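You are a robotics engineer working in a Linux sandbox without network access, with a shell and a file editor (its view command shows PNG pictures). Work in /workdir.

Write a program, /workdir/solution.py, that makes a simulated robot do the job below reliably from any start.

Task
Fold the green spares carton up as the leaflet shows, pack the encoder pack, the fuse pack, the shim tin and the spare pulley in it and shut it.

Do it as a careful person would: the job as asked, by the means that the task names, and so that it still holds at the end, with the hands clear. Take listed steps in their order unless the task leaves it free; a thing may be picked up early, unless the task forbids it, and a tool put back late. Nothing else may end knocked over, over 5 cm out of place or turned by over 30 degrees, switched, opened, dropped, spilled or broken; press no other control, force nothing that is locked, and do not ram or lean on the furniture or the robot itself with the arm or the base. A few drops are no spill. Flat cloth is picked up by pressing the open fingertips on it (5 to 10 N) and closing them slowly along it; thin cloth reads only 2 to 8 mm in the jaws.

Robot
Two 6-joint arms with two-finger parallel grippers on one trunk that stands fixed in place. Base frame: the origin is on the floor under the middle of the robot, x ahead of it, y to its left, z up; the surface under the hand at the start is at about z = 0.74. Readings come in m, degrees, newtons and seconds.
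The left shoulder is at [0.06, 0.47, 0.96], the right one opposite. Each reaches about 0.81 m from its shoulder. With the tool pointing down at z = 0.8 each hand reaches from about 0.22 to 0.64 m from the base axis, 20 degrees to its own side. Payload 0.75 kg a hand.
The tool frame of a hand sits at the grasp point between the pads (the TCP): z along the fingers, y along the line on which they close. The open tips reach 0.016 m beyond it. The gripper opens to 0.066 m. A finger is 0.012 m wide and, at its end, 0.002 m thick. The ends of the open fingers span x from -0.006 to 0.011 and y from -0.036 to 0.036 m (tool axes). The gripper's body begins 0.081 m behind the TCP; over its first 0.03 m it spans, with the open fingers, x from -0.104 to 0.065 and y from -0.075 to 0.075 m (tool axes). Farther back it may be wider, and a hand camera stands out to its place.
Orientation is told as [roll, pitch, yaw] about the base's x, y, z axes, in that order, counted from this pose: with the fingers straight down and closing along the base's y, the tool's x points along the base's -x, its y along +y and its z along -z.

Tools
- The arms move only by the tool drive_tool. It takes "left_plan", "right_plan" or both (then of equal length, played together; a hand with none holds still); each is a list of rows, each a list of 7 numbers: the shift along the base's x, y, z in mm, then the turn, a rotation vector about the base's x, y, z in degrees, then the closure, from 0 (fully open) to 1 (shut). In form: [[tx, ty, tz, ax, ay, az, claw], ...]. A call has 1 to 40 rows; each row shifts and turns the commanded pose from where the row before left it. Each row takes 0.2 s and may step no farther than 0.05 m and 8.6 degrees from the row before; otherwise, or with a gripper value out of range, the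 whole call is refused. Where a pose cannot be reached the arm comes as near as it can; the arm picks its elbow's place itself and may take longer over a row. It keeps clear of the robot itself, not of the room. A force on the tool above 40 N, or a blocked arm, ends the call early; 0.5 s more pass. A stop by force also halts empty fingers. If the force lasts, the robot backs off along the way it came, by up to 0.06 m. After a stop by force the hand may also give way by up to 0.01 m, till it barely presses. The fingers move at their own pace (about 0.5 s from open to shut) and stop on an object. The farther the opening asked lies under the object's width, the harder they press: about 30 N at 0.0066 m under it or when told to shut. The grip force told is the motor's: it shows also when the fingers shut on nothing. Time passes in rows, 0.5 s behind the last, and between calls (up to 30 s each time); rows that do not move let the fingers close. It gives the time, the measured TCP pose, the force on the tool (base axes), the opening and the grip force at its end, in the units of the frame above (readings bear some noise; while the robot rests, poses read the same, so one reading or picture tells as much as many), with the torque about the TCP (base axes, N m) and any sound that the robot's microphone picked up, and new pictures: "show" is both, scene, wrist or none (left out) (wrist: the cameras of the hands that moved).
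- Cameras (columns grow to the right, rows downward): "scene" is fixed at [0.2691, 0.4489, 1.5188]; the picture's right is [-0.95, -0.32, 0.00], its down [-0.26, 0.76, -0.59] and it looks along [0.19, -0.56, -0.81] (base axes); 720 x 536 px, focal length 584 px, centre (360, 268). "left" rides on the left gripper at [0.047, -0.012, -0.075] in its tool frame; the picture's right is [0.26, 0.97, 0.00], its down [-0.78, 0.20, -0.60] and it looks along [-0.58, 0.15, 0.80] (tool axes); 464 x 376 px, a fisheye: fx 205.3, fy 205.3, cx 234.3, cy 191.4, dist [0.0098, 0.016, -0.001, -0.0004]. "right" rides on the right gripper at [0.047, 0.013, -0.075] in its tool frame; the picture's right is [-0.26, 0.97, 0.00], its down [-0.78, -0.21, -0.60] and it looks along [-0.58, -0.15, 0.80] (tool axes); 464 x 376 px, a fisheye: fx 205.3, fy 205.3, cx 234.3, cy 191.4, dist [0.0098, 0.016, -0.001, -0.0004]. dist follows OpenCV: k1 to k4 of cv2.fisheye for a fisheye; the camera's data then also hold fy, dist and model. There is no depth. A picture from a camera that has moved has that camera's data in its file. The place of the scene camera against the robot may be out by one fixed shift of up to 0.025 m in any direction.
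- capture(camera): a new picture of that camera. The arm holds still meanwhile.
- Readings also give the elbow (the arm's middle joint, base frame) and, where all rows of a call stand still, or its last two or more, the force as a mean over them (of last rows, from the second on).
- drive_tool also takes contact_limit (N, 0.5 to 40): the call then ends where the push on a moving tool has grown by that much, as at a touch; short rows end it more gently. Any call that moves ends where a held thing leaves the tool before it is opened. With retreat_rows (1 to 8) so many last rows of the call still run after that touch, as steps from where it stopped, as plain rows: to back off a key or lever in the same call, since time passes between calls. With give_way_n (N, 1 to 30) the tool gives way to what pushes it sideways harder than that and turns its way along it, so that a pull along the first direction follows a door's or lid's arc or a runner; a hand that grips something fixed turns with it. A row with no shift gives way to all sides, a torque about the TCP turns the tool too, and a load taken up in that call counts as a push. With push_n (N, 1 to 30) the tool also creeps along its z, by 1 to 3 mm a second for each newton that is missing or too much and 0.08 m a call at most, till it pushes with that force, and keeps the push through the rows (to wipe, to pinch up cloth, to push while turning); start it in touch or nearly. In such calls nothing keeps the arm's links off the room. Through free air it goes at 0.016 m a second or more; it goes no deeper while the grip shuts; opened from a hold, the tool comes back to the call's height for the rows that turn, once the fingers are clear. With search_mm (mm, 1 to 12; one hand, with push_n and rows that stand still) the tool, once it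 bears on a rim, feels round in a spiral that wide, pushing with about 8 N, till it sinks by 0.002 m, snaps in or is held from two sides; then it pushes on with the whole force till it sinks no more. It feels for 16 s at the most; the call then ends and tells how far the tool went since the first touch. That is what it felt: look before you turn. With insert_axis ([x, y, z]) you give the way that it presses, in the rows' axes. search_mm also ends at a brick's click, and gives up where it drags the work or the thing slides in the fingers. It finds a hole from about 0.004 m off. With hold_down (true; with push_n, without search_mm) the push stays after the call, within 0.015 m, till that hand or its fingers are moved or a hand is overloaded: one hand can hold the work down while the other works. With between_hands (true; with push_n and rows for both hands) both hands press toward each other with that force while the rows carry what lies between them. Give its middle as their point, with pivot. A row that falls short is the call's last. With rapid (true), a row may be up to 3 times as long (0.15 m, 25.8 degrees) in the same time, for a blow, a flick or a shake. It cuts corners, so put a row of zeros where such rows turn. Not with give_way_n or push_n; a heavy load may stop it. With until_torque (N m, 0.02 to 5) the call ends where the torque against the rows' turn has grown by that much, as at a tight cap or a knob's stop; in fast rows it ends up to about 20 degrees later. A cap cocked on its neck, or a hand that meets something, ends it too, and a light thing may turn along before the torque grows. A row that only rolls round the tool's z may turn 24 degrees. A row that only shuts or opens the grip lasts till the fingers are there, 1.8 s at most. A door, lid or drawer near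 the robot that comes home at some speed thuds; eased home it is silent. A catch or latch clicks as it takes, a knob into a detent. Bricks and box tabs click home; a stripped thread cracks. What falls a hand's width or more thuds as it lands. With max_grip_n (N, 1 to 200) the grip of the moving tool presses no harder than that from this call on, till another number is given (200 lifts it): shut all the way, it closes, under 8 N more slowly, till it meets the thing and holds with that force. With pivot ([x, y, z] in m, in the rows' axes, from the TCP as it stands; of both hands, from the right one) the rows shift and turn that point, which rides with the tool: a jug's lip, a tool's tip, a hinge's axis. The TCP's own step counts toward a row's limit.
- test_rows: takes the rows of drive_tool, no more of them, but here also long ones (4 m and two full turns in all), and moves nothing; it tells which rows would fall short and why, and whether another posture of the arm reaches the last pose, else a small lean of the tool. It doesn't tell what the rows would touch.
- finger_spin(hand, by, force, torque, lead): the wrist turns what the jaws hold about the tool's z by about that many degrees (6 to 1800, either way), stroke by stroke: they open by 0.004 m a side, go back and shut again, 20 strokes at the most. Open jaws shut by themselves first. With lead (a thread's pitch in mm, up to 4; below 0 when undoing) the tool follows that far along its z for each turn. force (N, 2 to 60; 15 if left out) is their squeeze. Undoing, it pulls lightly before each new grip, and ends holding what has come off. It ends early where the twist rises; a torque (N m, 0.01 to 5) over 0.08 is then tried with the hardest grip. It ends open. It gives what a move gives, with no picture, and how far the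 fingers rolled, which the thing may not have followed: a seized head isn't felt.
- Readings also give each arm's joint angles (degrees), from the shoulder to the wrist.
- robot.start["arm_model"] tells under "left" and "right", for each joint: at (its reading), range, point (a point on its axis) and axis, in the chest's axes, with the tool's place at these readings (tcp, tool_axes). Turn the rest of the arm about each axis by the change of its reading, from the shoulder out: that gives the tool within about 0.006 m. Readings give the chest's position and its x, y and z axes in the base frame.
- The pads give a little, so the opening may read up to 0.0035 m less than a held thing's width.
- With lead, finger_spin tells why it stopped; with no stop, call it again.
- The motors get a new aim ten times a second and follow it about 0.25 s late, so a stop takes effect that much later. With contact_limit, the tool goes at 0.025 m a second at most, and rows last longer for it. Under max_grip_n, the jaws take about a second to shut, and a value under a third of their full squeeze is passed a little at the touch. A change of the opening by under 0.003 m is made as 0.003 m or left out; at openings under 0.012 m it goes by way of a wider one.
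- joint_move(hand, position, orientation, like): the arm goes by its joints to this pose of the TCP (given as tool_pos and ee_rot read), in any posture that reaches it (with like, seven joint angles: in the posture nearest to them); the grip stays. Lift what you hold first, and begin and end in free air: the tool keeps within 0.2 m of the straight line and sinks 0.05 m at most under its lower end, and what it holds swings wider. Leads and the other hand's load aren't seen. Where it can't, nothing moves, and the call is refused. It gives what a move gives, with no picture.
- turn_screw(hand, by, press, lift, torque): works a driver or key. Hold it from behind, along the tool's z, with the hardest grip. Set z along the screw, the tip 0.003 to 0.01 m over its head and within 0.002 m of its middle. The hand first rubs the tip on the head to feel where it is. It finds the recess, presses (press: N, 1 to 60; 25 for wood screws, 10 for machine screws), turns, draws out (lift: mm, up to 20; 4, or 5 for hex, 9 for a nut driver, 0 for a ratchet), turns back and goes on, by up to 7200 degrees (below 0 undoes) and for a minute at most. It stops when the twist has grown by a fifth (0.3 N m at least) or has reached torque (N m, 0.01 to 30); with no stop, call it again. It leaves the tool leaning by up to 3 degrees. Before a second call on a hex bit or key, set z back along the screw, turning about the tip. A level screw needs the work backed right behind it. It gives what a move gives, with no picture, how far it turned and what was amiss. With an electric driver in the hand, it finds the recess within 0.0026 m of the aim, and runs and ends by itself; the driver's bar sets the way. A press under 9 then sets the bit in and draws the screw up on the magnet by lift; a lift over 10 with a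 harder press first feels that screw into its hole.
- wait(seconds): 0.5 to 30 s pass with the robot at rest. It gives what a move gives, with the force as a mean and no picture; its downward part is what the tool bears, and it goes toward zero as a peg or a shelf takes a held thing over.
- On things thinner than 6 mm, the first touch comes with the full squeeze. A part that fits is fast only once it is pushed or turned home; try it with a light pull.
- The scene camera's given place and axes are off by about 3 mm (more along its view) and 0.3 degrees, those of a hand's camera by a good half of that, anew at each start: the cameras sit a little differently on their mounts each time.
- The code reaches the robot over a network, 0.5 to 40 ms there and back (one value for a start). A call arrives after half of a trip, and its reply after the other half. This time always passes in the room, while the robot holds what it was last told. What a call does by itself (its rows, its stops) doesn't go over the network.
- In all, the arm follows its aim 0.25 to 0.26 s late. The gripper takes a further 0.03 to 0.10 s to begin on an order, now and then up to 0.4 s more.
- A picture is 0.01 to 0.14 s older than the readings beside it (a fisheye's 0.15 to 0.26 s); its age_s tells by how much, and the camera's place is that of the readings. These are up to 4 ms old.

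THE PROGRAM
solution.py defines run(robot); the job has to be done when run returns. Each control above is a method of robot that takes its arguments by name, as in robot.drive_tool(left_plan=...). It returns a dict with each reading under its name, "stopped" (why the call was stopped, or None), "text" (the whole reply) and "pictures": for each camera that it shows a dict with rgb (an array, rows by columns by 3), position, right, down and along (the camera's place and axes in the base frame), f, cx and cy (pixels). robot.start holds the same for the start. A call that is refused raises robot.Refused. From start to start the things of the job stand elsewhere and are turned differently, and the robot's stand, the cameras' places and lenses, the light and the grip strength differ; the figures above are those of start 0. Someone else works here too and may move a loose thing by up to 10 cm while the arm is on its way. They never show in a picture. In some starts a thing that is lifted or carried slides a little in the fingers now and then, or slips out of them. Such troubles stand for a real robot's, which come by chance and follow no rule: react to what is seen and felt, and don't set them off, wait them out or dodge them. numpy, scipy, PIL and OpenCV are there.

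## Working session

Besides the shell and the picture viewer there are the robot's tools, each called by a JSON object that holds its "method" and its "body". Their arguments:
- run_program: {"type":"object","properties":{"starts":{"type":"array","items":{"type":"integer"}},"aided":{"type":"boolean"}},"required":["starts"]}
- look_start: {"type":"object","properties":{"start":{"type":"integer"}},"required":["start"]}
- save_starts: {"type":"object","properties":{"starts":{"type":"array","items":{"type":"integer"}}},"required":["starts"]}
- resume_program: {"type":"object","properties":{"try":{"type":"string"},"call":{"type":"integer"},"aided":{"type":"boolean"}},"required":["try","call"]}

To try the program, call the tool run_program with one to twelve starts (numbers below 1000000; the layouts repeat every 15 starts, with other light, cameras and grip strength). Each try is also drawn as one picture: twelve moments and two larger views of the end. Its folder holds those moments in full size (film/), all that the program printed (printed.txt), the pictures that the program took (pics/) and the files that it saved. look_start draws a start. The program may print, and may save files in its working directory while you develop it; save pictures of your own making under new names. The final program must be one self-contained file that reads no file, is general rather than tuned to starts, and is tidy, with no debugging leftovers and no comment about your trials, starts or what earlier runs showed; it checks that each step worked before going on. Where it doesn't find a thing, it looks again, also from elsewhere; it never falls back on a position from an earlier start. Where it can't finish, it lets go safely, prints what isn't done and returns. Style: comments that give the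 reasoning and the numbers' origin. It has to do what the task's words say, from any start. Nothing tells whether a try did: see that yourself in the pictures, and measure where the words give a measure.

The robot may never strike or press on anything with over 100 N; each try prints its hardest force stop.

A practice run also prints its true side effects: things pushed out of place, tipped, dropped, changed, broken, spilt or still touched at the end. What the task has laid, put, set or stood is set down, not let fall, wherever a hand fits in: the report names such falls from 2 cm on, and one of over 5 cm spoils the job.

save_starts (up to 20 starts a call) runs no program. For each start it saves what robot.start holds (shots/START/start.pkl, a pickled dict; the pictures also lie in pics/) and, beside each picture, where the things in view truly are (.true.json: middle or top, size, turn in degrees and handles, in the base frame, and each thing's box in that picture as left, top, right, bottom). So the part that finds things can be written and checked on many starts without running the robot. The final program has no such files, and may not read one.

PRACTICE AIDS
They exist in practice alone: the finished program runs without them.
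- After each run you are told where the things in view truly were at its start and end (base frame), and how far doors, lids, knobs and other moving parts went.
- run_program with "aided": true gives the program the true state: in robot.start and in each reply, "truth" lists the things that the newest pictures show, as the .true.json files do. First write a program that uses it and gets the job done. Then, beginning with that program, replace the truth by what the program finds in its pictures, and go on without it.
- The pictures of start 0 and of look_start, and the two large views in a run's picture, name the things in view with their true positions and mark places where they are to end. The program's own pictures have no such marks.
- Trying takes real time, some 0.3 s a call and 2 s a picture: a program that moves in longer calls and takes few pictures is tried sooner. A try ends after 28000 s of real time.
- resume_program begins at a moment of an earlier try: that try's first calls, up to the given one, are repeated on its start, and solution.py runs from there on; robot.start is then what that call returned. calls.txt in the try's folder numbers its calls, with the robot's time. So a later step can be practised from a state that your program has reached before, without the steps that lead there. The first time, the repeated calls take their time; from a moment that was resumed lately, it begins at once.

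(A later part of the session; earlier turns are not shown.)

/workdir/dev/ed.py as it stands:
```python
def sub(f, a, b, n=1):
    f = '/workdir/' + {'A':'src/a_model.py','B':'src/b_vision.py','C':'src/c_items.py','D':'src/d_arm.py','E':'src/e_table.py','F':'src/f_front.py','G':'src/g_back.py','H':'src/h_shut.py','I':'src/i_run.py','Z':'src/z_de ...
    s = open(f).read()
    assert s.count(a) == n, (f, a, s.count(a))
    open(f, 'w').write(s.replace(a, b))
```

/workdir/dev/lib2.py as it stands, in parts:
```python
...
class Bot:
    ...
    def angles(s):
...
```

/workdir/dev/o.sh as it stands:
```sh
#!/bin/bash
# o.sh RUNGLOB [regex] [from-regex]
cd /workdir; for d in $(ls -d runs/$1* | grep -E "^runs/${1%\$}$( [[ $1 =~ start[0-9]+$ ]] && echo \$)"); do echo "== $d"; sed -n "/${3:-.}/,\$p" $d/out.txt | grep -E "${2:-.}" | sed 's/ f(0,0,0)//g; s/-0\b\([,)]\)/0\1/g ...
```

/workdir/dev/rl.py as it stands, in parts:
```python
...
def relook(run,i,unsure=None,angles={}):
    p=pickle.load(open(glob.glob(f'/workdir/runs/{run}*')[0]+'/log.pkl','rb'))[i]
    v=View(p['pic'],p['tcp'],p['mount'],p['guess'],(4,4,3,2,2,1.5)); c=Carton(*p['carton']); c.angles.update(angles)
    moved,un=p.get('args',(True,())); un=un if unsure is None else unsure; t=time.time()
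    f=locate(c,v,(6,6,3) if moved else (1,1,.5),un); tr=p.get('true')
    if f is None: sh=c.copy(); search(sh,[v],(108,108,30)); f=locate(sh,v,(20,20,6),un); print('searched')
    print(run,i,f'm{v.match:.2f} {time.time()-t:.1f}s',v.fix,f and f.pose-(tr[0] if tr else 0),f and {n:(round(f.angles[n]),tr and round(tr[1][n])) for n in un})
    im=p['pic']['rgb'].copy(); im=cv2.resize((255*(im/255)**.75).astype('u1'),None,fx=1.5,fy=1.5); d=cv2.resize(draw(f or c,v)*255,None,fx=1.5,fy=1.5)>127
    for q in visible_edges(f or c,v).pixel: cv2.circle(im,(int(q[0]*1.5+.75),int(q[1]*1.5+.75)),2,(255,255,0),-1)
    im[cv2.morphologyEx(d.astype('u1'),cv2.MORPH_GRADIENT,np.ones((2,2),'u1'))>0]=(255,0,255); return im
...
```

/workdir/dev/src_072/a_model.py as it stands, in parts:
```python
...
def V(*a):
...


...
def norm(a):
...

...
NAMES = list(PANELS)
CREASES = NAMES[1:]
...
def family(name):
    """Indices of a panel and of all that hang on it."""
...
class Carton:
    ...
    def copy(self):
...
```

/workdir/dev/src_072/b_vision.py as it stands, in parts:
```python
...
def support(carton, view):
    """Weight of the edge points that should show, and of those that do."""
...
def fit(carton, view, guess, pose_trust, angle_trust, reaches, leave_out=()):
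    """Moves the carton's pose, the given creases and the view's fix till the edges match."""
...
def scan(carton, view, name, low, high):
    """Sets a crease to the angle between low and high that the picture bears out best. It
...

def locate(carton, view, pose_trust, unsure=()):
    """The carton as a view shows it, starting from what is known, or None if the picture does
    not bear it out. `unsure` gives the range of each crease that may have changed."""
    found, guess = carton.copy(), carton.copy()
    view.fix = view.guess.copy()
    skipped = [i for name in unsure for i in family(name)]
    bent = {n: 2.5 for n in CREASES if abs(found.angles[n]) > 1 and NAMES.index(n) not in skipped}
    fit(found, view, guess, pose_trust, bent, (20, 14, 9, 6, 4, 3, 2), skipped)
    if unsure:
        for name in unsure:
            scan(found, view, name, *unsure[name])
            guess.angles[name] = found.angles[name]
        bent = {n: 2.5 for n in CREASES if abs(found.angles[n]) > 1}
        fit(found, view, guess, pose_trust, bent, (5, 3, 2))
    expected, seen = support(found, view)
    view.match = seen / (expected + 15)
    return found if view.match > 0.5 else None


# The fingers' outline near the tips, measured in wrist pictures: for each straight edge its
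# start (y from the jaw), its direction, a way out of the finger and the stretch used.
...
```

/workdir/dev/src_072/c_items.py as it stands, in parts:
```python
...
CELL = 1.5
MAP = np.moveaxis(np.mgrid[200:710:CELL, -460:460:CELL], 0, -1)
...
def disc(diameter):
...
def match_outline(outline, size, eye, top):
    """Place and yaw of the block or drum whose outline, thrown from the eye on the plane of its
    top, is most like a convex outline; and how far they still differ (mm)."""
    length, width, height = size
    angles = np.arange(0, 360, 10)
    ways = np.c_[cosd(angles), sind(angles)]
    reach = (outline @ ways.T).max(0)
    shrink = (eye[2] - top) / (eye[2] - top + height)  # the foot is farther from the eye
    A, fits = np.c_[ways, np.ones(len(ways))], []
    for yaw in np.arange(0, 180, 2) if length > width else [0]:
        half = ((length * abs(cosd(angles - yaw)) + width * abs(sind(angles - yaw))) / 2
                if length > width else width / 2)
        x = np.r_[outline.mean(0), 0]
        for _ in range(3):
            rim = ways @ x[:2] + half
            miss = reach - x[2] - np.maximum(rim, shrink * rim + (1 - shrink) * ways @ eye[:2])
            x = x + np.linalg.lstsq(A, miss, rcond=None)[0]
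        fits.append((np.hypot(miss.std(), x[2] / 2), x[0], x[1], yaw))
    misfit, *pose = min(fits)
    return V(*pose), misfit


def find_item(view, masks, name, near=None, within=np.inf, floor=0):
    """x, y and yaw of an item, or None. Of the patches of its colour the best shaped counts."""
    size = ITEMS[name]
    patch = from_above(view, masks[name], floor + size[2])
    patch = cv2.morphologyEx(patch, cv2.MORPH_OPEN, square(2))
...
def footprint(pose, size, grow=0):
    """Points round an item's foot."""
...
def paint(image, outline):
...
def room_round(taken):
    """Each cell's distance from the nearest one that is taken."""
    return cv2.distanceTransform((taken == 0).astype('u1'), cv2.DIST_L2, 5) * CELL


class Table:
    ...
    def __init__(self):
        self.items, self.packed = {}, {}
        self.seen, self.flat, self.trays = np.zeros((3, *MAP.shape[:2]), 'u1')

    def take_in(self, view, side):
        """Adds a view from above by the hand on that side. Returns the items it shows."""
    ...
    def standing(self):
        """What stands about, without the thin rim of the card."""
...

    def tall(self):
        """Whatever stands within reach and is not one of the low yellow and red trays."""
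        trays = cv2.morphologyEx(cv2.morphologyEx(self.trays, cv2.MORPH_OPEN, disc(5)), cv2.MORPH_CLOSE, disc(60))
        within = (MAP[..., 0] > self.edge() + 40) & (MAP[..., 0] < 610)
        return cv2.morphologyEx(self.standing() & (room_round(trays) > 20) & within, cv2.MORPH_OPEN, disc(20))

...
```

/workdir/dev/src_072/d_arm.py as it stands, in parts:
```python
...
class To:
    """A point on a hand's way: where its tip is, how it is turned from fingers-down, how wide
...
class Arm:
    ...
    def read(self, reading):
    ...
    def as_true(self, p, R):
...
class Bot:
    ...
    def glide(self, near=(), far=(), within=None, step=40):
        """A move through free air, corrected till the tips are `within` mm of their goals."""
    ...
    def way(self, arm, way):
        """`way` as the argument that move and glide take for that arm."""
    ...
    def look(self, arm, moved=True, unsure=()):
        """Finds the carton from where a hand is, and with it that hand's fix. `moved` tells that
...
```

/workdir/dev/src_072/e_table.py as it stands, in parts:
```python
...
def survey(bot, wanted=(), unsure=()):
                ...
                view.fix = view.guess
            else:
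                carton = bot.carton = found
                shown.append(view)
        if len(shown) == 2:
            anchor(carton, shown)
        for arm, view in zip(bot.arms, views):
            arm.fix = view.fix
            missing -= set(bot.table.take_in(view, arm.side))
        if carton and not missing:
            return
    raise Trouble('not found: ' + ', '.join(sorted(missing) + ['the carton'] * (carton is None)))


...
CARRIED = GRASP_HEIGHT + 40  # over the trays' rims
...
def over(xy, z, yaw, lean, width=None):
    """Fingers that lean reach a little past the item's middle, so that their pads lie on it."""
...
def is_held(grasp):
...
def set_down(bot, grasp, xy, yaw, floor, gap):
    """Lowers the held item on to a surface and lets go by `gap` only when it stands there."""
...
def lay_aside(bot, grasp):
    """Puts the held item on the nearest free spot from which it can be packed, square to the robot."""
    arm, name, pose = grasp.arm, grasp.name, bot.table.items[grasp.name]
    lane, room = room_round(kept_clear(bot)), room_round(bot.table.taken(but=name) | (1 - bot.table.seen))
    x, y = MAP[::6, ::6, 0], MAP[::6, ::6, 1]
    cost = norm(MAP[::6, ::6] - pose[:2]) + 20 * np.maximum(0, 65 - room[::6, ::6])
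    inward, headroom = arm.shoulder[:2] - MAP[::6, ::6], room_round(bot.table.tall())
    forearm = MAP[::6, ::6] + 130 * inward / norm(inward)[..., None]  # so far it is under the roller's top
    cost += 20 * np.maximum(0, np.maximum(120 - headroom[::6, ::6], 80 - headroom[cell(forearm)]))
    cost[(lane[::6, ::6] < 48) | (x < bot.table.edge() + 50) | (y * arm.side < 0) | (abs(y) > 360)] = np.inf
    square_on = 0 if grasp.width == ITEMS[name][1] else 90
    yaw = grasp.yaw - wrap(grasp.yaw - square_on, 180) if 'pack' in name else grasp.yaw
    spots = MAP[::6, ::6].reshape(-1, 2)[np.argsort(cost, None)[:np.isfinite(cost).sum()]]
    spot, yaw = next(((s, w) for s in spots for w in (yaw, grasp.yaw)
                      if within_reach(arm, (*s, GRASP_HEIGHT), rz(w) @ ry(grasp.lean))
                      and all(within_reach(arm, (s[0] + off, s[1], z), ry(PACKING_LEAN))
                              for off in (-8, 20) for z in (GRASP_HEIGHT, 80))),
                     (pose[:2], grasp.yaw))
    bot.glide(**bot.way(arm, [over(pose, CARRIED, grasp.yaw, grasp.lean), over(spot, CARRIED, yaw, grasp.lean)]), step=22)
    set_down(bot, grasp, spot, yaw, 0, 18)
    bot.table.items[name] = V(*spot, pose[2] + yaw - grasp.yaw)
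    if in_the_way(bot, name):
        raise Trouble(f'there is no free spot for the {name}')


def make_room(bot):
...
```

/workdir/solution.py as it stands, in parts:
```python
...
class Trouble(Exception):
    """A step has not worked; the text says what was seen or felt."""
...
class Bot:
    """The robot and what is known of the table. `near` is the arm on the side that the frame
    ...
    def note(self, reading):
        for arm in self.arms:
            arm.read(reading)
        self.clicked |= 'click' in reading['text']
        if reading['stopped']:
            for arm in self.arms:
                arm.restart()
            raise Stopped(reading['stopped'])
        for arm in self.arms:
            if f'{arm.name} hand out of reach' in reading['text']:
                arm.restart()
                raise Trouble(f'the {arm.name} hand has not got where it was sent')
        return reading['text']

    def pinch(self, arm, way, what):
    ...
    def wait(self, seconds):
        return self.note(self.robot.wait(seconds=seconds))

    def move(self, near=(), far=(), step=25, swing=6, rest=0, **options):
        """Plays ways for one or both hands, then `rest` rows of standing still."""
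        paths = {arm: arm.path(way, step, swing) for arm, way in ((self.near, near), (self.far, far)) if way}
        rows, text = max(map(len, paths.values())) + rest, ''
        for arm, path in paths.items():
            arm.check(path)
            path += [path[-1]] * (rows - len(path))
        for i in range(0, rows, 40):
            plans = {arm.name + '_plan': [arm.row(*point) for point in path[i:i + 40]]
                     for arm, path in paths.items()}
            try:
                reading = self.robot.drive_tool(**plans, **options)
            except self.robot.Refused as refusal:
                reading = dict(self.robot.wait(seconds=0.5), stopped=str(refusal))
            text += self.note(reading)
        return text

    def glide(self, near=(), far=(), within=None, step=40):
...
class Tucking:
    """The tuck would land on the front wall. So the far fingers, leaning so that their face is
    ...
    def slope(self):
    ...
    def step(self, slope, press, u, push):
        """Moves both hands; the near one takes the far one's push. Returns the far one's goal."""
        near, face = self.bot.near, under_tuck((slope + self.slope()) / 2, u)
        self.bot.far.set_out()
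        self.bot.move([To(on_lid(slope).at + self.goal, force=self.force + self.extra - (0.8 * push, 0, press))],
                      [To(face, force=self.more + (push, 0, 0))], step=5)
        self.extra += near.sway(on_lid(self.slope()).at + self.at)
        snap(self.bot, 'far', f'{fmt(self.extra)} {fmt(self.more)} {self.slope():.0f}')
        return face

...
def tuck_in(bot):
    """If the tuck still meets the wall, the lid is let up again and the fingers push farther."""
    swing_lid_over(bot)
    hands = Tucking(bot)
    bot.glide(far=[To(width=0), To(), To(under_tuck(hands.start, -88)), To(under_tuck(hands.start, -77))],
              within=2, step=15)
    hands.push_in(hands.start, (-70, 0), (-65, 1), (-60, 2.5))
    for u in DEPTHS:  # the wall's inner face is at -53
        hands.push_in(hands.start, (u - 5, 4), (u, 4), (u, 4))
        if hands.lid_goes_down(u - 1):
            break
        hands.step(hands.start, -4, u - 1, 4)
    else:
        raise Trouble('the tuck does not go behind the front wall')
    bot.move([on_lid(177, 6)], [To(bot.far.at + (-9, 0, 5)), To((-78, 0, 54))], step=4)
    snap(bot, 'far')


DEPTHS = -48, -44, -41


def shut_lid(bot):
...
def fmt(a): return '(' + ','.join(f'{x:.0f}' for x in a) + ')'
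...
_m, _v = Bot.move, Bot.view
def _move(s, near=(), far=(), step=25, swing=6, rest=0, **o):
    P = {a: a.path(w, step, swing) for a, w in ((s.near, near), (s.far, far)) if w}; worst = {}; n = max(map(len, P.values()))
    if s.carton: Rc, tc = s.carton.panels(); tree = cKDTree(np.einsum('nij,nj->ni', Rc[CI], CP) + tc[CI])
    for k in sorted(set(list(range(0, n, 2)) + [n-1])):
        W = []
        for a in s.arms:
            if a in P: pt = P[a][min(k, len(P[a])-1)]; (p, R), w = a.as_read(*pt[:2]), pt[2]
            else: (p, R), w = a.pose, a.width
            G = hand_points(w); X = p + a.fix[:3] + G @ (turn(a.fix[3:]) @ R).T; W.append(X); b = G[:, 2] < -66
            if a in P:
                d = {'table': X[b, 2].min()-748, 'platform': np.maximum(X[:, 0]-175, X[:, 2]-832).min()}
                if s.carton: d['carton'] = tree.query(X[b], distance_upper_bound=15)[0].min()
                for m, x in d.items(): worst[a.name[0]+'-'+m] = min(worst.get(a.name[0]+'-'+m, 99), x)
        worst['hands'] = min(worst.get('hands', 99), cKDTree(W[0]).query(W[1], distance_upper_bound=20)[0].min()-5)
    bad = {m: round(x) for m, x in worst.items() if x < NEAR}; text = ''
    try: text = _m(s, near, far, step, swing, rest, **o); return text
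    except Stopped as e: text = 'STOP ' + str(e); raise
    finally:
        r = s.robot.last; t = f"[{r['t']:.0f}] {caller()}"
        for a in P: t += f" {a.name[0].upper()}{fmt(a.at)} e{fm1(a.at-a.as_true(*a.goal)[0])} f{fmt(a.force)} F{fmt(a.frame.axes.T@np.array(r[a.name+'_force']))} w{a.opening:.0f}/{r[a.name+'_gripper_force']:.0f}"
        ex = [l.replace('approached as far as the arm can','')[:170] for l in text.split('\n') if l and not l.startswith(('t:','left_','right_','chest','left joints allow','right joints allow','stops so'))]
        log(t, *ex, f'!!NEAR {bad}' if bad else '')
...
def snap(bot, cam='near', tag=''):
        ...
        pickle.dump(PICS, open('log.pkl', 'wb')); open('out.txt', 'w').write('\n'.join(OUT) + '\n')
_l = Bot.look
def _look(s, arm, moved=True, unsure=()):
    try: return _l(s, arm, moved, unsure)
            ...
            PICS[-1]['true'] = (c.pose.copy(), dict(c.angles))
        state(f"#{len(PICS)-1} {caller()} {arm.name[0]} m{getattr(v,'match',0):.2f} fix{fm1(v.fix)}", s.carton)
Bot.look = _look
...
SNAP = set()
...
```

```bash
cd /workdir; grep -n "= bot.approach\|= bot.look\|= self.look\|view.match\|\.misfit" src/*.py; cat > /tmp/e.py <<'E'
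exec(open('/workdir/dev/ed.py').read())
old=open('/workdir/src/b_vision.py').read()
a=old.index('def locate('); b=old.index("# The fingers' outline near the tips")
sub('B', old[a:b], '''def match(carton, view, pose_trust, unsure, reaches):
    """One fit, with edges sought so many pixels off. Returns the share of the expected edges
    that then show, the carton and the view's fix."""
    found, guess = carton.copy(), carton.copy()
    view.fix = view.guess.copy()
    skipped = [i for name in unsure for i in family(name)]
    bent = {n: 2.5 for n in CREASES if abs(found.angles[n]) > 1 and NAMES.index(n) not in skipped}
    fit(found, view, guess, pose_trust, bent, reaches, skipped)
    if unsure:
        for name in unsure:
            scan(found, view, name, *unsure[name])
            guess.angles[name] = found.angles[name]
        bent = {n: 2.5 for n in CREASES if abs(found.angles[n]) > 1}
        fit(found, view, guess, pose_trust, bent, (5, 3, 2))
    expected, seen = support(found, view)
    return seen / (expected + 15), found, view.fix


def locate(carton, view, pose_trust, unsure=()):
    """The carton as a view shows it, starting from what is known, or None if the picture does
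    not bear it out. `unsure` gives the range of each crease that may have changed."""
    near = 20, 14, 9, 6, 4, 3, 2
    fits = [match(carton, view, pose_trust, unsure, near)]
    if fits[0][0] < 0.7:  # from close by, 10 mm of error are 40 pixels
        fits.append(match(carton, view, pose_trust, unsure, (45, 45, 30, 30) + near))
    view.match, found, view.fix = max(fits, key=lambda fit: fit[0])
    return found if view.match > 0.5 else None


''')
sub('D', '''        for _ in range(3):
            self.glide(**self.way(arm, way))
            goal = arm.as_true(*arm.goal)[0]
            view = self.look(arm, moved, unsure)
            if norm(arm.as_true(*arm.goal)[0] - goal) < 20:
                return view
''', '''        for _ in range(3):
            self.glide(**self.way(arm, way))
            goal, R = arm.as_true(*arm.goal)
            try:
                self.look(arm, moved, unsure)
            except Trouble:  # more of it shows from farther back
                self.glide(**self.way(arm, [To(goal + 45 * R[:, 2])]))
                self.look(arm, True, unsure)
                self.glide(**self.way(arm, [To(goal, R)]))
                return
            if norm(arm.as_true(*arm.goal)[0] - goal) < 20:
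                return
''')
# tall map
sub('C', "self.seen, self.flat, self.trays = np.zeros((3, *MAP.shape[:2]), 'u1')", "self.seen, self.flat, self.trays, self.tall = np.zeros((4, *MAP.shape[:2]), 'u1')")
sub('C', '''    def tall(self):
        """Whatever stands within reach and is not one of the low yellow and red trays."""''', '''    def note_tall(self):
        """Marks whatever stands within reach and is not one of the low yellow and red trays. The
        marks stay, for from another side its colours may pass for a tray's or the card's."""''')
sub('C', "        return cv2.morphologyEx(self.standing() & (room_round(trays) > 20) & within, cv2.MORPH_OPEN, disc(20))", "        self.tall |= cv2.morphologyEx(self.standing() & (room_round(trays) > 20) & within, cv2.MORPH_OPEN, disc(20))")
sub('C', "cv2.DIST_L2, 5) * CELL", "cv2.DIST_L2, 5).clip(0, 999) * CELL")
sub('E', "            missing -= set(bot.table.take_in(view, arm.side))\n", "            missing -= set(bot.table.take_in(view, arm.side))\n        bot.table.note_tall()\n")
sub('E', "room_round(bot.table.tall())", "room_round(bot.table.tall)")
sub('E', '''    bot.glide(**bot.way(arm, [over(pose, CARRIED, grasp.yaw, grasp.lean), over(spot, CARRIED, yaw, grasp.lean)]), step=22)
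    set_down(bot, grasp, spot, yaw, 0, 18)
''', '''    try:
        bot.glide(**bot.way(arm, [over(pose, CARRIED, grasp.yaw, grasp.lean), over(spot, CARRIED, yaw, grasp.lean)]), step=22)
        set_down(bot, grasp, spot, yaw, 0, 18)
    finally:
        if arm.load and is_held(grasp):  # something is in the arm's way there
            paint(bot.table.tall, footprint(V(*spot, 0), (20, 20, 0)))
''')
E
python3 /tmp/e.py; cat dev/tall.py
```

```text
src/b_vision.py:235:    view.match = seen / (expected + 15)
src/b_vision.py:236:    return found if view.match > 0.5 else None
src/c_items.py:91:    view.misfit = best[0]
src/d_arm.py:335:            view = self.look(arm, moved, unsure)
src/h_shut.py:60:    view = bot.look(arm)
import sys,glob,pickle
exec(''.join(open(f).read() for f in sorted(glob.glob('/workdir/src/[a-y]_*.py'))))
ims=[]
for r in sys.argv[1:]:
    t=Table()
    for p in pickle.load(open(f'/workdir/runs/{r}/log.pkl','rb'))[:2]:
        v=View(p['pic'],p['tcp'],p['mount'],p['fix'],(1,)*6); t.take_in(v,1 if p['cam']=='left' else -1)
    im=np.dstack([t.standing()*255, t.trays*120+t.seen*60, t.tall()*255]).astype('u1')
    ims.append(im[::-1,::-1]); print(r,t.edge(),*[t.station(*s)[:2] for s in (TO_FOLD,FOR_WING[1],FOR_WING[-1],ACROSS,TO_PACK,TO_SHUT)])
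ims+=[0*ims[0]]*(-len(ims)%3)
cv2.imwrite('/tmp/m.png',cv2.resize(np.vstack([np.hstack(ims[i:i+3]) for i in range(0,len(ims),3)])[...,::-1],None,fx=.6,fy=.6,interpolation=cv2.INTER_AREA))
```

```bash
cd /workdir; cat > /tmp/e.py <<'E'
exec(open('/workdir/dev/ed.py').read())
sub('H', "        snap(self.bot, 'far', f'{fmt(self.extra)} {fmt(self.more)} {self.slope():.0f}')\n", "")
sub('H', """step=4)
    snap(bot, 'far')


DEPTHS = -48, -44, -41
""", """step=4)
""")
sub('H', "    snap(bot, 'far')\n", "")
sub('H', "    for u in DEPTHS:  # the wall's inner face is at -53", "    for u in (-48, -44, -41):  # the wall's inner face is at -53")
sub('C', "    view.misfit = best[0]\n", "")
sub('B', """    view.match, found, view.fix = max(fits, key=lambda fit: fit[0])
    return found if view.match > 0.5 else None""", """    share, found, view.fix = max(fits, key=lambda result: result[0])
    return found if share > 0.5 else None""")
sub('D', """                raise Trouble(f'the {arm.name} hand has not got where it was sent')
        return reading['text']
""", """                raise Trouble(f'the {arm.name} hand has not got where it was sent')
""")
sub('D', "        return self.note(self.robot.wait(seconds=seconds))", "        self.note(self.robot.wait(seconds=seconds))")
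sub('D', "        rows, text = max(map(len, paths.values())) + rest, ''", "        rows = max(map(len, paths.values())) + rest")
sub('D', """            text += self.note(reading)
        return text
""", """            self.note(reading)
""")
sub('Z', "try: text = _m(s, near, far, step, swing, rest, **o); return text", "try: _m(s, near, far, step, swing, rest, **o); text = s.robot.last['text']")
sub('Z', "_l = Bot.look\n", """_mt = match
def match(carton, view, *a):
    r = _mt(carton, view, *a); view.match = max(r[0], getattr(view, 'match', 0)); view.n = getattr(view, 'n', 0) + 1; return r
_ts = Tucking.step
def _tstep(s, *a):
    r = _ts(s, *a)
    if 'tuck' in SNAP: snap(s.bot, 'far', f'{fmt(s.extra)} {fmt(s.more)} {s.slope():.0f}')
    return r
Tucking.step = _tstep
_l = Bot.look
""")
sub('Z', """m{getattr(v,'match',0):.2f} fix""", """m{getattr(v,'match',0):.2f}{'*'*(getattr(v,'n',1)-1)} fix""")
E
python3 /tmp/e.py; sed -i 's/t.tall()/t.tall/; s/^    im=np.dstack/    t.note_tall(); im=np.dstack/' dev/tall.py; sed -i 's/m{v.match:.2f} //' dev/rl.py; cat dev/m.sh; cat src/[a-y]_*.py | awk 'length>120' | wc -l;  cat src/[a-y]_*.py | awk 'length>110' | wc -l; cat src/[a-y]_*.py | awk 'length>100' | wc -l; python3 -m pyflakes --version; dev/m.sh "job(bot)"; python3 -c "import ast;ast.parse(open('solution.py').read())"; python3 dev/rl.py "'073_start11',80" "'073_start11',89"
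```

```text
#!/bin/bash
# dev build: src + debug + main given as text or file
cd /workdir; cat src/[a-y]_*.py src/z_debug.py > solution.py; if [ -f "dev/$1" ]; then cat dev/$1 >> solution.py; else echo -e "def main(bot):\n    $1" >> solution.py; fi; python3 -m py_compile solution.py
6
30
89
073_start11 80 0.3s [ 3.4 -3.9  6.2 -1.6 -2.5 -0.4] [-9.6  6.3  1.2] {}
073_start11 89 0.3s [ 3.6 -5.8  6.6 -1.5 -2.4 -0.9] [-9.7  3.8  0.7] {}
python3.13: No module named pyflakes
```

{"method": "run_program", "body": {"starts": [7,11,15,17,18,19,20,21,23,27,28,16], "aided": true}}

```text
start 7: the program did not end by itself; ended at 469 s after 276 calls; force stops 1, the hardest at 40 N; side effects: none; picture: runs/074_start7/film.png
truly, at the start (base frame, m): green spares carton middle [0.378, 0.119, 0.741], turned -90.0 degrees; encoder pack middle [0.292, 0.309, 0.749], turned -34.0 degrees; green spares carton inside top [0.38, 0.119, 0.743], turned -90.0 degrees; fuse pack middle [0.341, -0.165, 0.749], turned 42.0 degrees; shim tin middle [0.561, -0.067, 0.749], turned 93.0 degrees; spare pulley middle [0.551, 0.32, 0.748], turned 26.0 degrees; green spares carton right side middle [0.379, 0.006, 0.741], turned to 0.0 degrees (shut 90.0, open 0.0); green spares carton right front ear middle [0.293, 0.005, 0.741], turned to -0.0 degrees (shut 90.0, open 0.0); green spares carton right back ear middle [0.461, 0.006, 0.741], turned to 0.0 degrees (shut 90.0, open 0.0); green spares carton front wall middle [0.295, 0.118, 0.741], turned to -0.0 degrees (shut 90.0, open 0.0); green spares carton left side middle [0.377, 0.232, 0.741], turned to 0.0 degrees (shut 90.0, open 0.0); yellow tray middle [0.405, 0.42, 0.752], turned -180.0 degrees; scrap tray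 middle [0.505, -0.22, 0.754], turned -90.0 degrees; green spares carton wall top middle [0.27, 0.118, 0.741], turned to -0.0 degrees (shut 90.0, open 0.0); green spares carton left back ear middle [0.46, 0.232, 0.741], turned to 0.0 degrees (shut 90.0, open 0.0); green spares carton inner wall middle [0.245, 0.118, 0.741], turned to 0.0 degrees (shut 90.0, open 0.0)
truly, at the end (base frame, m): green spares carton middle [0.405, 0.047, 0.742], turned -94.0 degrees; encoder pack middle [0.292, 0.309, 0.749], turned -34.0 degrees; green spares carton inside top [0.407, 0.047, 0.743], turned -94.0 degrees; fuse pack middle [0.34, -0.236, 0.749], turned -2.0 degrees; shim tin middle [0.609, -0.247, 0.749], turned 93.0 degrees; spare pulley middle [0.551, 0.32, 0.748], turned 26.0 degrees; roller thumb nut middle [0.455, -0.38, 0.95], turned -90.0 degrees; roller bearing middle [0.455, -0.38, 0.937], turned -90.0 degrees; roller spacer middle [0.455, -0.38, 0.92], turned -90.0 degrees; green wheel middle [0.455, -0.38, 0.901], turned -90.0 degrees; roller spacer middle [0.455, -0.38, 0.882], turned -90.0 degrees; green spares carton left side middle [0.411, 0.138, 0.763], turned to 92.1 degrees (shut 90.0, open 0.0); green spares carton left front ear middle [0.351, 0.115, 0.762], turned to 88.5 degrees (shut 90.0, open 0.0); green spares carton inner wall middle [0.338, 0.052, 0.792], turned to 42.8 degrees (shut 90.0, open 0.0); orange wheel middle [0.455, -0.38, 0.863], turned -90.0 degrees; green spares carton wall top middle [0.319, 0.053, 0.779], turned to 56.5 degrees (shut 90.0, open 0.0)
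truly, parts that move: green spares carton right side turns from 90 (shut) to 0 (open) degrees: 0 at the start, 0 to 160.7 on the way, 92.1 at the end; green spares carton right front ear turns from 90 (shut) to 0 (open) degrees: -0 at the start, -78.8 to 144.8 on the way, 88.5 at the end; green spares carton right back ear turns from 90 (shut) to 0 (open) degrees: 0 at the start, -78.7 to 0.1 on the way, -43.6 at the end; green spares carton front wall turns from 90 (shut) to 0 (open) degrees: -0 at the start, -0 to 90.7 on the way, 52.3 at the end; green spares carton left side turns from 90 (shut) to 0 (open) degrees: 0 at the start, 0 to 160.5 on the way, 92.1 at the end; green spares carton wall top turns from 90 (shut) to 0 (open) degrees: -0 at the start, -0 to 98.4 on the way, 56.5 at the end; green spares carton left back ear turns from 90 (shut) to 0 (open) degrees: 0 at the start, -78.1 to 0.1 on the way, -44.6 at the end; green spares carton inner wall turns from 90 (shut) to 0 (open) degrees: 0 at the start, 0 to 83.2 on the way, 42.8 at the end

start 11: the program ran to its end; ended at 1455 s after 694 calls; force stops 0; side effects: none; picture: runs/074_start11/film.png
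truly, at the start (base frame, m): green spares carton middle [0.357, 0.089, 0.741], turned -98.0 degrees; encoder pack middle [0.456, 0.271, 0.749], turned -116.0 degrees; green spares carton inside top [0.359, 0.088, 0.743], turned -98.0 degrees; fuse pack middle [0.31, -0.125, 0.749], turned 5.0 degrees; shim tin middle [0.336, -0.244, 0.749], turned 46.0 degrees; spare pulley middle [0.311, 0.277, 0.748], turned 69.0 degrees; green spares carton right side middle [0.341, -0.023, 0.741], turned to 0.0 degrees (shut 90.0, open 0.0); green spares carton right back ear middle [0.422, -0.035, 0.741], turned to 0.0 degrees (shut 90.0, open 0.0); green spares carton right front ear middle [0.256, -0.011, 0.741], turned to -0.0 degrees (shut 90.0, open 0.0); green spares carton left side middle [0.373, 0.201, 0.741], turned to 0.0 degrees (shut 90.0, open 0.0); green spares carton right lid wing middle [0.504, -0.037, 0.741], turned to 0.0 degrees (shut 90.0, open 0.0); green spares carton left back ear middle [0.455, 0.188, 0.741], turned to 0.0 degrees (shut 90.0, open 0.0); green spares carton left front ear middle [0.289, 0.213, 0.741], turned to -0.0 degrees (shut 90.0, open 0.0); yellow tray middle [0.405, 0.37, 0.752], turned -180.0 degrees; green spares carton back wall middle [0.439, 0.077, 0.741], turned to -0.0 degrees (shut 90.0, open 0.0); green spares carton front wall middle [0.275, 0.101, 0.741], turned to -0.0 degrees (shut 90.0, open 0.0)
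truly, at the end (base frame, m): green spares carton inside top [0.391, -0.011, 0.743], turned -3.0 degrees; green spares carton wall top middle [0.388, -0.071, 0.785], turned to 83.9 degrees (shut 90.0, open 0.0); green spares carton front wall middle [0.388, -0.075, 0.763], turned to 89.3 degrees (shut 90.0, open 0.0); scrap tray middle [0.505, -0.27, 0.754], turned -90.0 degrees; green spares carton lid flap middle [0.388, -0.063, 0.763], turned to 84.9 degrees (shut 90.0, open 0.0); green spares carton back wall middle [0.394, 0.05, 0.763], turned to 87.3 degrees (shut 90.0, open 0.0); yellow tray middle [0.405, 0.37, 0.752], turned -180.0 degrees; green spares carton lid middle [0.391, -0.006, 0.783], turned to 94.6 degrees (shut 90.0, open 0.0); green wheel middle [0.455, -0.43, 0.901], turned -90.0 degrees; roller spacer middle [0.455, -0.43, 0.882], turned -90.0 degrees; roller spacer middle [0.455, -0.43, 0.92], turned -90.0 degrees; orange wheel middle [0.455, -0.43, 0.863], turned -90.0 degrees; roller bearing middle [0.455, -0.43, 0.937], turned -90.0 degrees; roller spacer middle [0.455, -0.43, 0.845], turned -90.0 degrees; green wheel middle [0.455, -0.43, 0.826], turned -90.0 degrees; roller spacer middle [0.455, -0.43, 0.807], turned -90.0 degrees
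truly, parts that move: green spares carton right side turns from 90 (shut) to 0 (open) degrees: 0 at the start, 0 to 160.1 on the way, 91.6 at the end; green spares carton right back ear turns from 90 (shut) to 0 (open) degrees: 0 at the start, -76.8 to 164.3 on the way, 89.9 at the end; green spares carton right front ear turns from 90 (shut) to 0 (open) degrees: -0 at the start, -76.8 to 141.2 on the way, 89.6 at the end; green spares carton left side turns from 90 (shut) to 0 (open) degrees: 0 at the start, 0 to 159.8 on the way, 91.1 at the end; green spares carton right lid wing turns from 90 (shut) to 0 (open) degrees: 0 at the start, 0 to 172 on the way, 102.3 at the end; green spares carton left back ear turns from 90 (shut) to 0 (open) degrees: 0 at the start, -75.8 to 163.1 on the way, 89.8 at the end; green spares carton left front ear turns from 90 (shut) to 0 (open) degrees: -0 at the start, -75.9 to 141.2 on the way, 89.6 at the end; green spares carton back wall turns from 90 (shut) to 0 (open) degrees: -0 at the start, -0.4 to 90.8 on the way, 87.3 at the end

start 15: the program ran to its end; ended at 1277 s after 601 calls; force stops 0; side effects: none; picture: runs/074_start15/film.png
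truly, at the start (base frame, m): green spares carton middle [0.386, 0.015, 0.741], turned -96.0 degrees; encoder pack middle [0.357, 0.216, 0.749], turned 75.0 degrees; green spares carton inside top [0.388, 0.015, 0.743], turned -96.0 degrees; fuse pack middle [0.584, -0.201, 0.749], turned 51.0 degrees; shim tin middle [0.363, -0.15, 0.749], turned -88.0 degrees; spare pulley middle [0.478, 0.217, 0.748], turned 172.0 degrees; green spares carton left side middle [0.398, 0.128, 0.741], turned to 0.0 degrees (shut 90.0, open 0.0); green spares carton left front ear middle [0.314, 0.137, 0.741], turned to -0.0 degrees (shut 90.0, open 0.0); green spares carton left back ear middle [0.48, 0.119, 0.741], turned to 0.0 degrees (shut 90.0, open 0.0); yellow tray middle [0.405, 0.32, 0.752], turned -180.0 degrees; green spares carton front wall middle [0.304, 0.024, 0.741], turned to -0.0 degrees (shut 90.0, open 0.0); green spares carton right side middle [0.375, -0.097, 0.741], turned to 0.0 degrees (shut 90.0, open 0.0); green spares carton right front ear middle [0.29, -0.088, 0.741], turned to -0.0 degrees (shut 90.0, open 0.0); green spares carton wall top middle [0.279, 0.027, 0.741], turned to -0.0 degrees (shut 90.0, open 0.0); green spares carton back wall middle [0.469, 0.007, 0.741], turned to -0.0 degrees (shut 90.0, open 0.0); green spares carton inner wall middle [0.255, 0.029, 0.741], turned to 0.0 degrees (shut 90.0, open 0.0)
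truly, at the end (base frame, m): green spares carton inside top [0.392, -0.015, 0.743], turned -5.0 degrees; green spares carton wall top middle [0.386, -0.075, 0.785], turned to 83.1 degrees (shut 90.0, open 0.0); green spares carton front wall middle [0.386, -0.079, 0.763], turned to 89.4 degrees (shut 90.0, open 0.0); yellow tray middle [0.405, 0.32, 0.752], turned -180.0 degrees; green spares carton lid flap middle [0.387, -0.067, 0.762], turned to 84.2 degrees (shut 90.0, open 0.0); green spares carton back wall middle [0.397, 0.046, 0.763], turned to 87.3 degrees (shut 90.0, open 0.0); scrap tray middle [0.505, -0.32, 0.754], turned -90.0 degrees; green spares carton lid middle [0.392, -0.01, 0.782], turned to 95.3 degrees (shut 90.0, open 0.0); green spares carton right side middle [0.482, -0.025, 0.763], turned to 91.4 degrees (shut 90.0, open 0.0); green spares carton left lid wing middle [0.307, -0.005, 0.766], turned to 98.4 degrees (shut 90.0, open 0.0); green spares carton left side middle [0.301, -0.009, 0.763], turned to 91.5 degrees (shut 90.0, open 0.0); green wheel middle [0.455, -0.48, 0.901], turned -90.0 degrees; roller spacer middle [0.455, -0.48, 0.92], turned -90.0 degrees; roller bearing middle [0.455, -0.48, 0.937], turned -90.0 degrees; orange wheel middle [0.455, -0.48, 0.863], turned -90.0 degrees; roller thumb nut middle [0.455, -0.48, 0.95], turned -90.0 degrees
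truly, parts that move: green spares carton left side turns from 90 (shut) to 0 (open) degrees: 0 at the start, 0 to 160.3 on the way, 91.5 at the end; green spares carton left front ear turns from 90 (shut) to 0 (open) degrees: -0 at the start, -77.7 to 141.6 on the way, 89.6 at the end; green spares carton left back ear turns from 90 (shut) to 0 (open) degrees: 0 at the start, -77.6 to 156.2 on the way, 89.4 at the end; green spares carton front wall turns from 90 (shut) to 0 (open) degrees: -0 at the start, -0 to 90.7 on the way, 89.4 at the end; green spares carton right side turns from 90 (shut) to 0 (open) degrees: 0 at the start, 0 to 160.6 on the way, 91.4 at the end; green spares carton right front ear turns from 90 (shut) to 0 (open) degrees: -0 at the start, -78.5 to 138.2 on the way, 89.6 at the end; green spares carton wall top turns from 90 (shut) to 0 (open) degrees: -0 at the start, -0 to 98.6 on the way, 83.1 at the end; green spares carton back wall turns from 90 (shut) to 0 (open) degrees: -0 at the start, -0.6 to 90.6 on the way, 87.3 at the end

start 17: the program ran to its end; ended at 1202 s after 564 calls; force stops 0; side effects: none; picture: runs/074_start17/film.png
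truly, at the start (base frame, m): green spares carton middle [0.37, -0.052, 0.741], turned -86.0 degrees; encoder pack middle [0.397, 0.135, 0.749], turned 176.0 degrees; green spares carton inside top [0.372, -0.052, 0.743], turned -86.0 degrees; fuse pack middle [0.46, -0.243, 0.749], turned -32.0 degrees; shim tin middle [0.376, -0.342, 0.749], turned 111.0 degrees; spare pulley middle [0.28, 0.263, 0.748], turned -37.0 degrees; green spares carton right side middle [0.377, -0.165, 0.741], turned to 0.0 degrees (shut 90.0, open 0.0); green spares carton right front ear middle [0.292, -0.17, 0.741], turned to -0.0 degrees (shut 90.0, open 0.0); green spares carton right back ear middle [0.46, -0.159, 0.741], turned to 0.0 degrees (shut 90.0, open 0.0); green spares carton front wall middle [0.287, -0.057, 0.741], turned to -0.0 degrees (shut 90.0, open 0.0); green spares carton wall top middle [0.262, -0.059, 0.741], turned to -0.0 degrees (shut 90.0, open 0.0); green spares carton left front ear middle [0.277, 0.056, 0.741], turned to -0.0 degrees (shut 90.0, open 0.0); green spares carton inner wall middle [0.238, -0.06, 0.741], turned to 0.0 degrees (shut 90.0, open 0.0); green spares carton back wall middle [0.453, -0.046, 0.741], turned to -0.0 degrees (shut 90.0, open 0.0); green spares carton right lid wing middle [0.54, -0.144, 0.741], turned to 0.0 degrees (shut 90.0, open 0.0); green spares carton left side middle [0.362, 0.061, 0.741], turned to 0.0 degrees (shut 90.0, open 0.0)
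truly, at the end (base frame, m): green spares carton inside top [0.388, -0.016, 0.743], turned -1.0 degrees; yellow tray middle [0.405, 0.27, 0.752], turned -180.0 degrees; green spares carton wall top middle [0.387, -0.077, 0.785], turned to 84.0 degrees (shut 90.0, open 0.0); green spares carton front wall middle [0.387, -0.08, 0.763], turned to 89.3 degrees (shut 90.0, open 0.0); green spares carton inner wall middle [0.387, -0.073, 0.764], turned to 95.0 degrees (shut 90.0, open 0.0); green spares carton lid flap middle [0.387, -0.068, 0.767], turned to 86.5 degrees (shut 90.0, open 0.0); green spares carton back wall middle [0.389, 0.044, 0.763], turned to 87.1 degrees (shut 90.0, open 0.0); green spares carton lid middle [0.388, -0.011, 0.784], turned to 93.0 degrees (shut 90.0, open 0.0); green spares carton right side middle [0.479, -0.02, 0.763], turned to 91.5 degrees (shut 90.0, open 0.0); scrap tray middle [0.505, -0.37, 0.754], turned -90.0 degrees; green spares carton left lid wing middle [0.304, -0.012, 0.769], turned to 102.2 degrees (shut 90.0, open 0.0); green spares carton left side middle [0.297, -0.017, 0.763], turned to 91.1 degrees (shut 90.0, open 0.0); stamp middle [0.275, 0.4, 0.764], turned 90.0 degrees; green wheel middle [0.455, -0.53, 0.901], turned -90.0 degrees; roller spacer middle [0.455, -0.53, 0.92], turned -90.0 degrees; roller bearing middle [0.455, -0.53, 0.937], turned -90.0 degrees
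truly, parts that move: green spares carton right side turns from 90 (shut) to 0 (open) degrees: 0 at the start, 0 to 160.4 on the way, 91.5 at the end; green spares carton right front ear turns from 90 (shut) to 0 (open) degrees: -0 at the start, -77.8 to 138.3 on the way, 89.6 at the end; green spares carton right back ear turns from 90 (shut) to 0 (open) degrees: 0 at the start, -77.8 to 160.2 on the way, 89.4 at the end; green spares carton front wall turns from 90 (shut) to 0 (open) degrees: -0 at the start, -0 to 90.7 on the way, 89.3 at the end; green spares carton wall top turns from 90 (shut) to 0 (open) degrees: -0 at the start, -0 to 98.4 on the way, 84 at the end; green spares carton left front ear turns from 90 (shut) to 0 (open) degrees: -0 at the start, -77.6 to 144.5 on the way, 89.6 at the end; green spares carton inner wall turns from 90 (shut) to 0 (open) degrees: 0 at the start, 0 to 109.8 on the way, 95 at the end; green spares carton back wall turns from 90 (shut) to 0 (open) degrees: -0 at the start, -0.2 to 90.6 on the way, 87.1 at the end

start 18: the simulator could not run this start; take another

start 19: the simulator could not run this start; take another

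start 20: the simulator could not run this start; take another

start 21: the simulator could not run this start; take another

start 23: the simulator could not run this start; take another

start 27: the simulator could not run this start; take another

start 28: the simulator could not run this start; take another

start 16: the simulator could not run this start; take another
```

```bash
cd /workdir; ls runs/ | tail -14; ls runs/074_start7 runs/074_start18; tail -5 runs/074_start7/printed.txt; tail -3 runs/074_start7/calls.txt | cut -c1-200; free -m; df -h /workdir /tmp | cat; du -sh runs; W=170 dev/o.sh 074 "Again|FAIL|CRASH|END|packed|end\+30|STOP"
```

```text
073_start7
073_start9
074_start11
074_start15
074_start16
074_start17
074_start18
074_start19
074_start20
074_start21
074_start23
074_start27
074_start28
074_start7
runs/074_start18:
mark_aside.pkl
mark_back.pkl
mark_bear1.pkl
mark_bear2.pkl
mark_ear1.pkl
mark_ear2.pkl
mark_front.pkl
mark_locked.pkl
mark_out.pkl
mark_penc.pkl
mark_side1.pkl
mark_side2.pkl
mark_tuck.pkl
mark_wing1.pkl
mark_wing2.pkl
pics
printed.txt
solution.py

runs/074_start7:
calls.txt
film
film.png
mark_aside.pkl
mark_ear1.pkl
mark_ear2.pkl
mark_front.pkl
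mark_out.pkl
mark_side1.pkl
mark_side2.pkl
pics
printed.txt
solution.py
274 464.2 s drive_tool
275 468.4 s drive_tool
276 468.5 s capture
               total        used        free      shared  buff/cache   available
Mem:            3984         373        3316          13         527        3610
Swap:              0           0           0
Filesystem      Size  Used Avail Use% Mounted on
/dev/vda        252G  5.6G   76G   7% /
/dev/vda        252G  5.6G   76G   7% /
4.2G	runs
== runs/074_start11
Again Trying to fold the right side up: the right side has not stayed up fold_side:1475
Again Trying to roll the inner wall in and lock it: the double wall is not in the fingers lock_front:1645 pinch:922
Again Trying to fold the right wing: the right wing stands at 42 degrees only fold_wing:1812 check_fold:1387
packed {'enc': '(-8,50,181)', 'fus': '(28,-47,2)', 'shi': '(33,3,0)', 'spa': '(-22,-6,3)'}
   >> #100 end+30 true (391,-13,87) est None  lbe=90 rbe=90 wt=84 iw=95 bw=87 l=95 llw=99 rlw=102 lf=85
END t=1456 calls=694 pics=101 real=3036 cpu=182 from 20:44:53
== runs/074_start15
Again Trying to pack the encoder pack: the encoder pack is not in the fingers pack:1878 put_in:1887 pick_up:1194
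packed {'enc': '(-10,49,-1)', 'fus': '(26,-49,3)', 'shi': '(32,2,1)', 'spa': '(-18,-10,-1)'}
   >> #85 end+30 true (391,-17,85) est None  lbe=89 rbe=89 wt=83 iw=96 bw=87 l=95 llw=98 rlw=93 lf=84
END t=1277 calls=601 pics=86 real=2809 cpu=168 from 20:44:51
== runs/074_start16
== runs/074_start17
[374] roll_inner_wall:1610 R(-43,59,4) e(0.0,0.0,0.0) F(2,-2,1) w36/2 L(59,-29,6) e(0.0,0.0,0.0) F(-2,-2,3) w66/0 STOP stopped in row 1 (right hand): the held thing left 
packed {'enc': '(-5,49,1)', 'fus': '(28,-48,2)', 'shi': '(35,1,0)', 'spa': '(-19,-8,-1)'}
   >> #79 end+30 true (388,-18,89) est None  lbe=89 rbe=89 wt=84 iw=95 bw=87 l=93 llw=103 rlw=96 lf=86
END t=1202 calls=564 pics=80 real=2757 cpu=166 from 20:44:37
== runs/074_start18
== runs/074_start19
== runs/074_start20
== runs/074_start21
== runs/074_start23
== runs/074_start27
== runs/074_start28
== runs/074_start7sed: can't read runs/074_start16/out.txt: No such file or directory
sed: can't read runs/074_start18/out.txt: No such file or directory
sed: can't read runs/074_start19/out.txt: No such file or directory
sed: can't read runs/074_start20/out.txt: No such file or directory
sed: can't read runs/074_start21/out.txt: No such file or directory
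sed: can't read runs/074_start23/out.txt: No such file or directory
sed: can't read runs/074_start27/out.txt: No such file or directory
sed: can't read runs/074_start28/out.txt: No such file or directory
sed: can't read runs/074_start7/out.txt: No such file or directory
```

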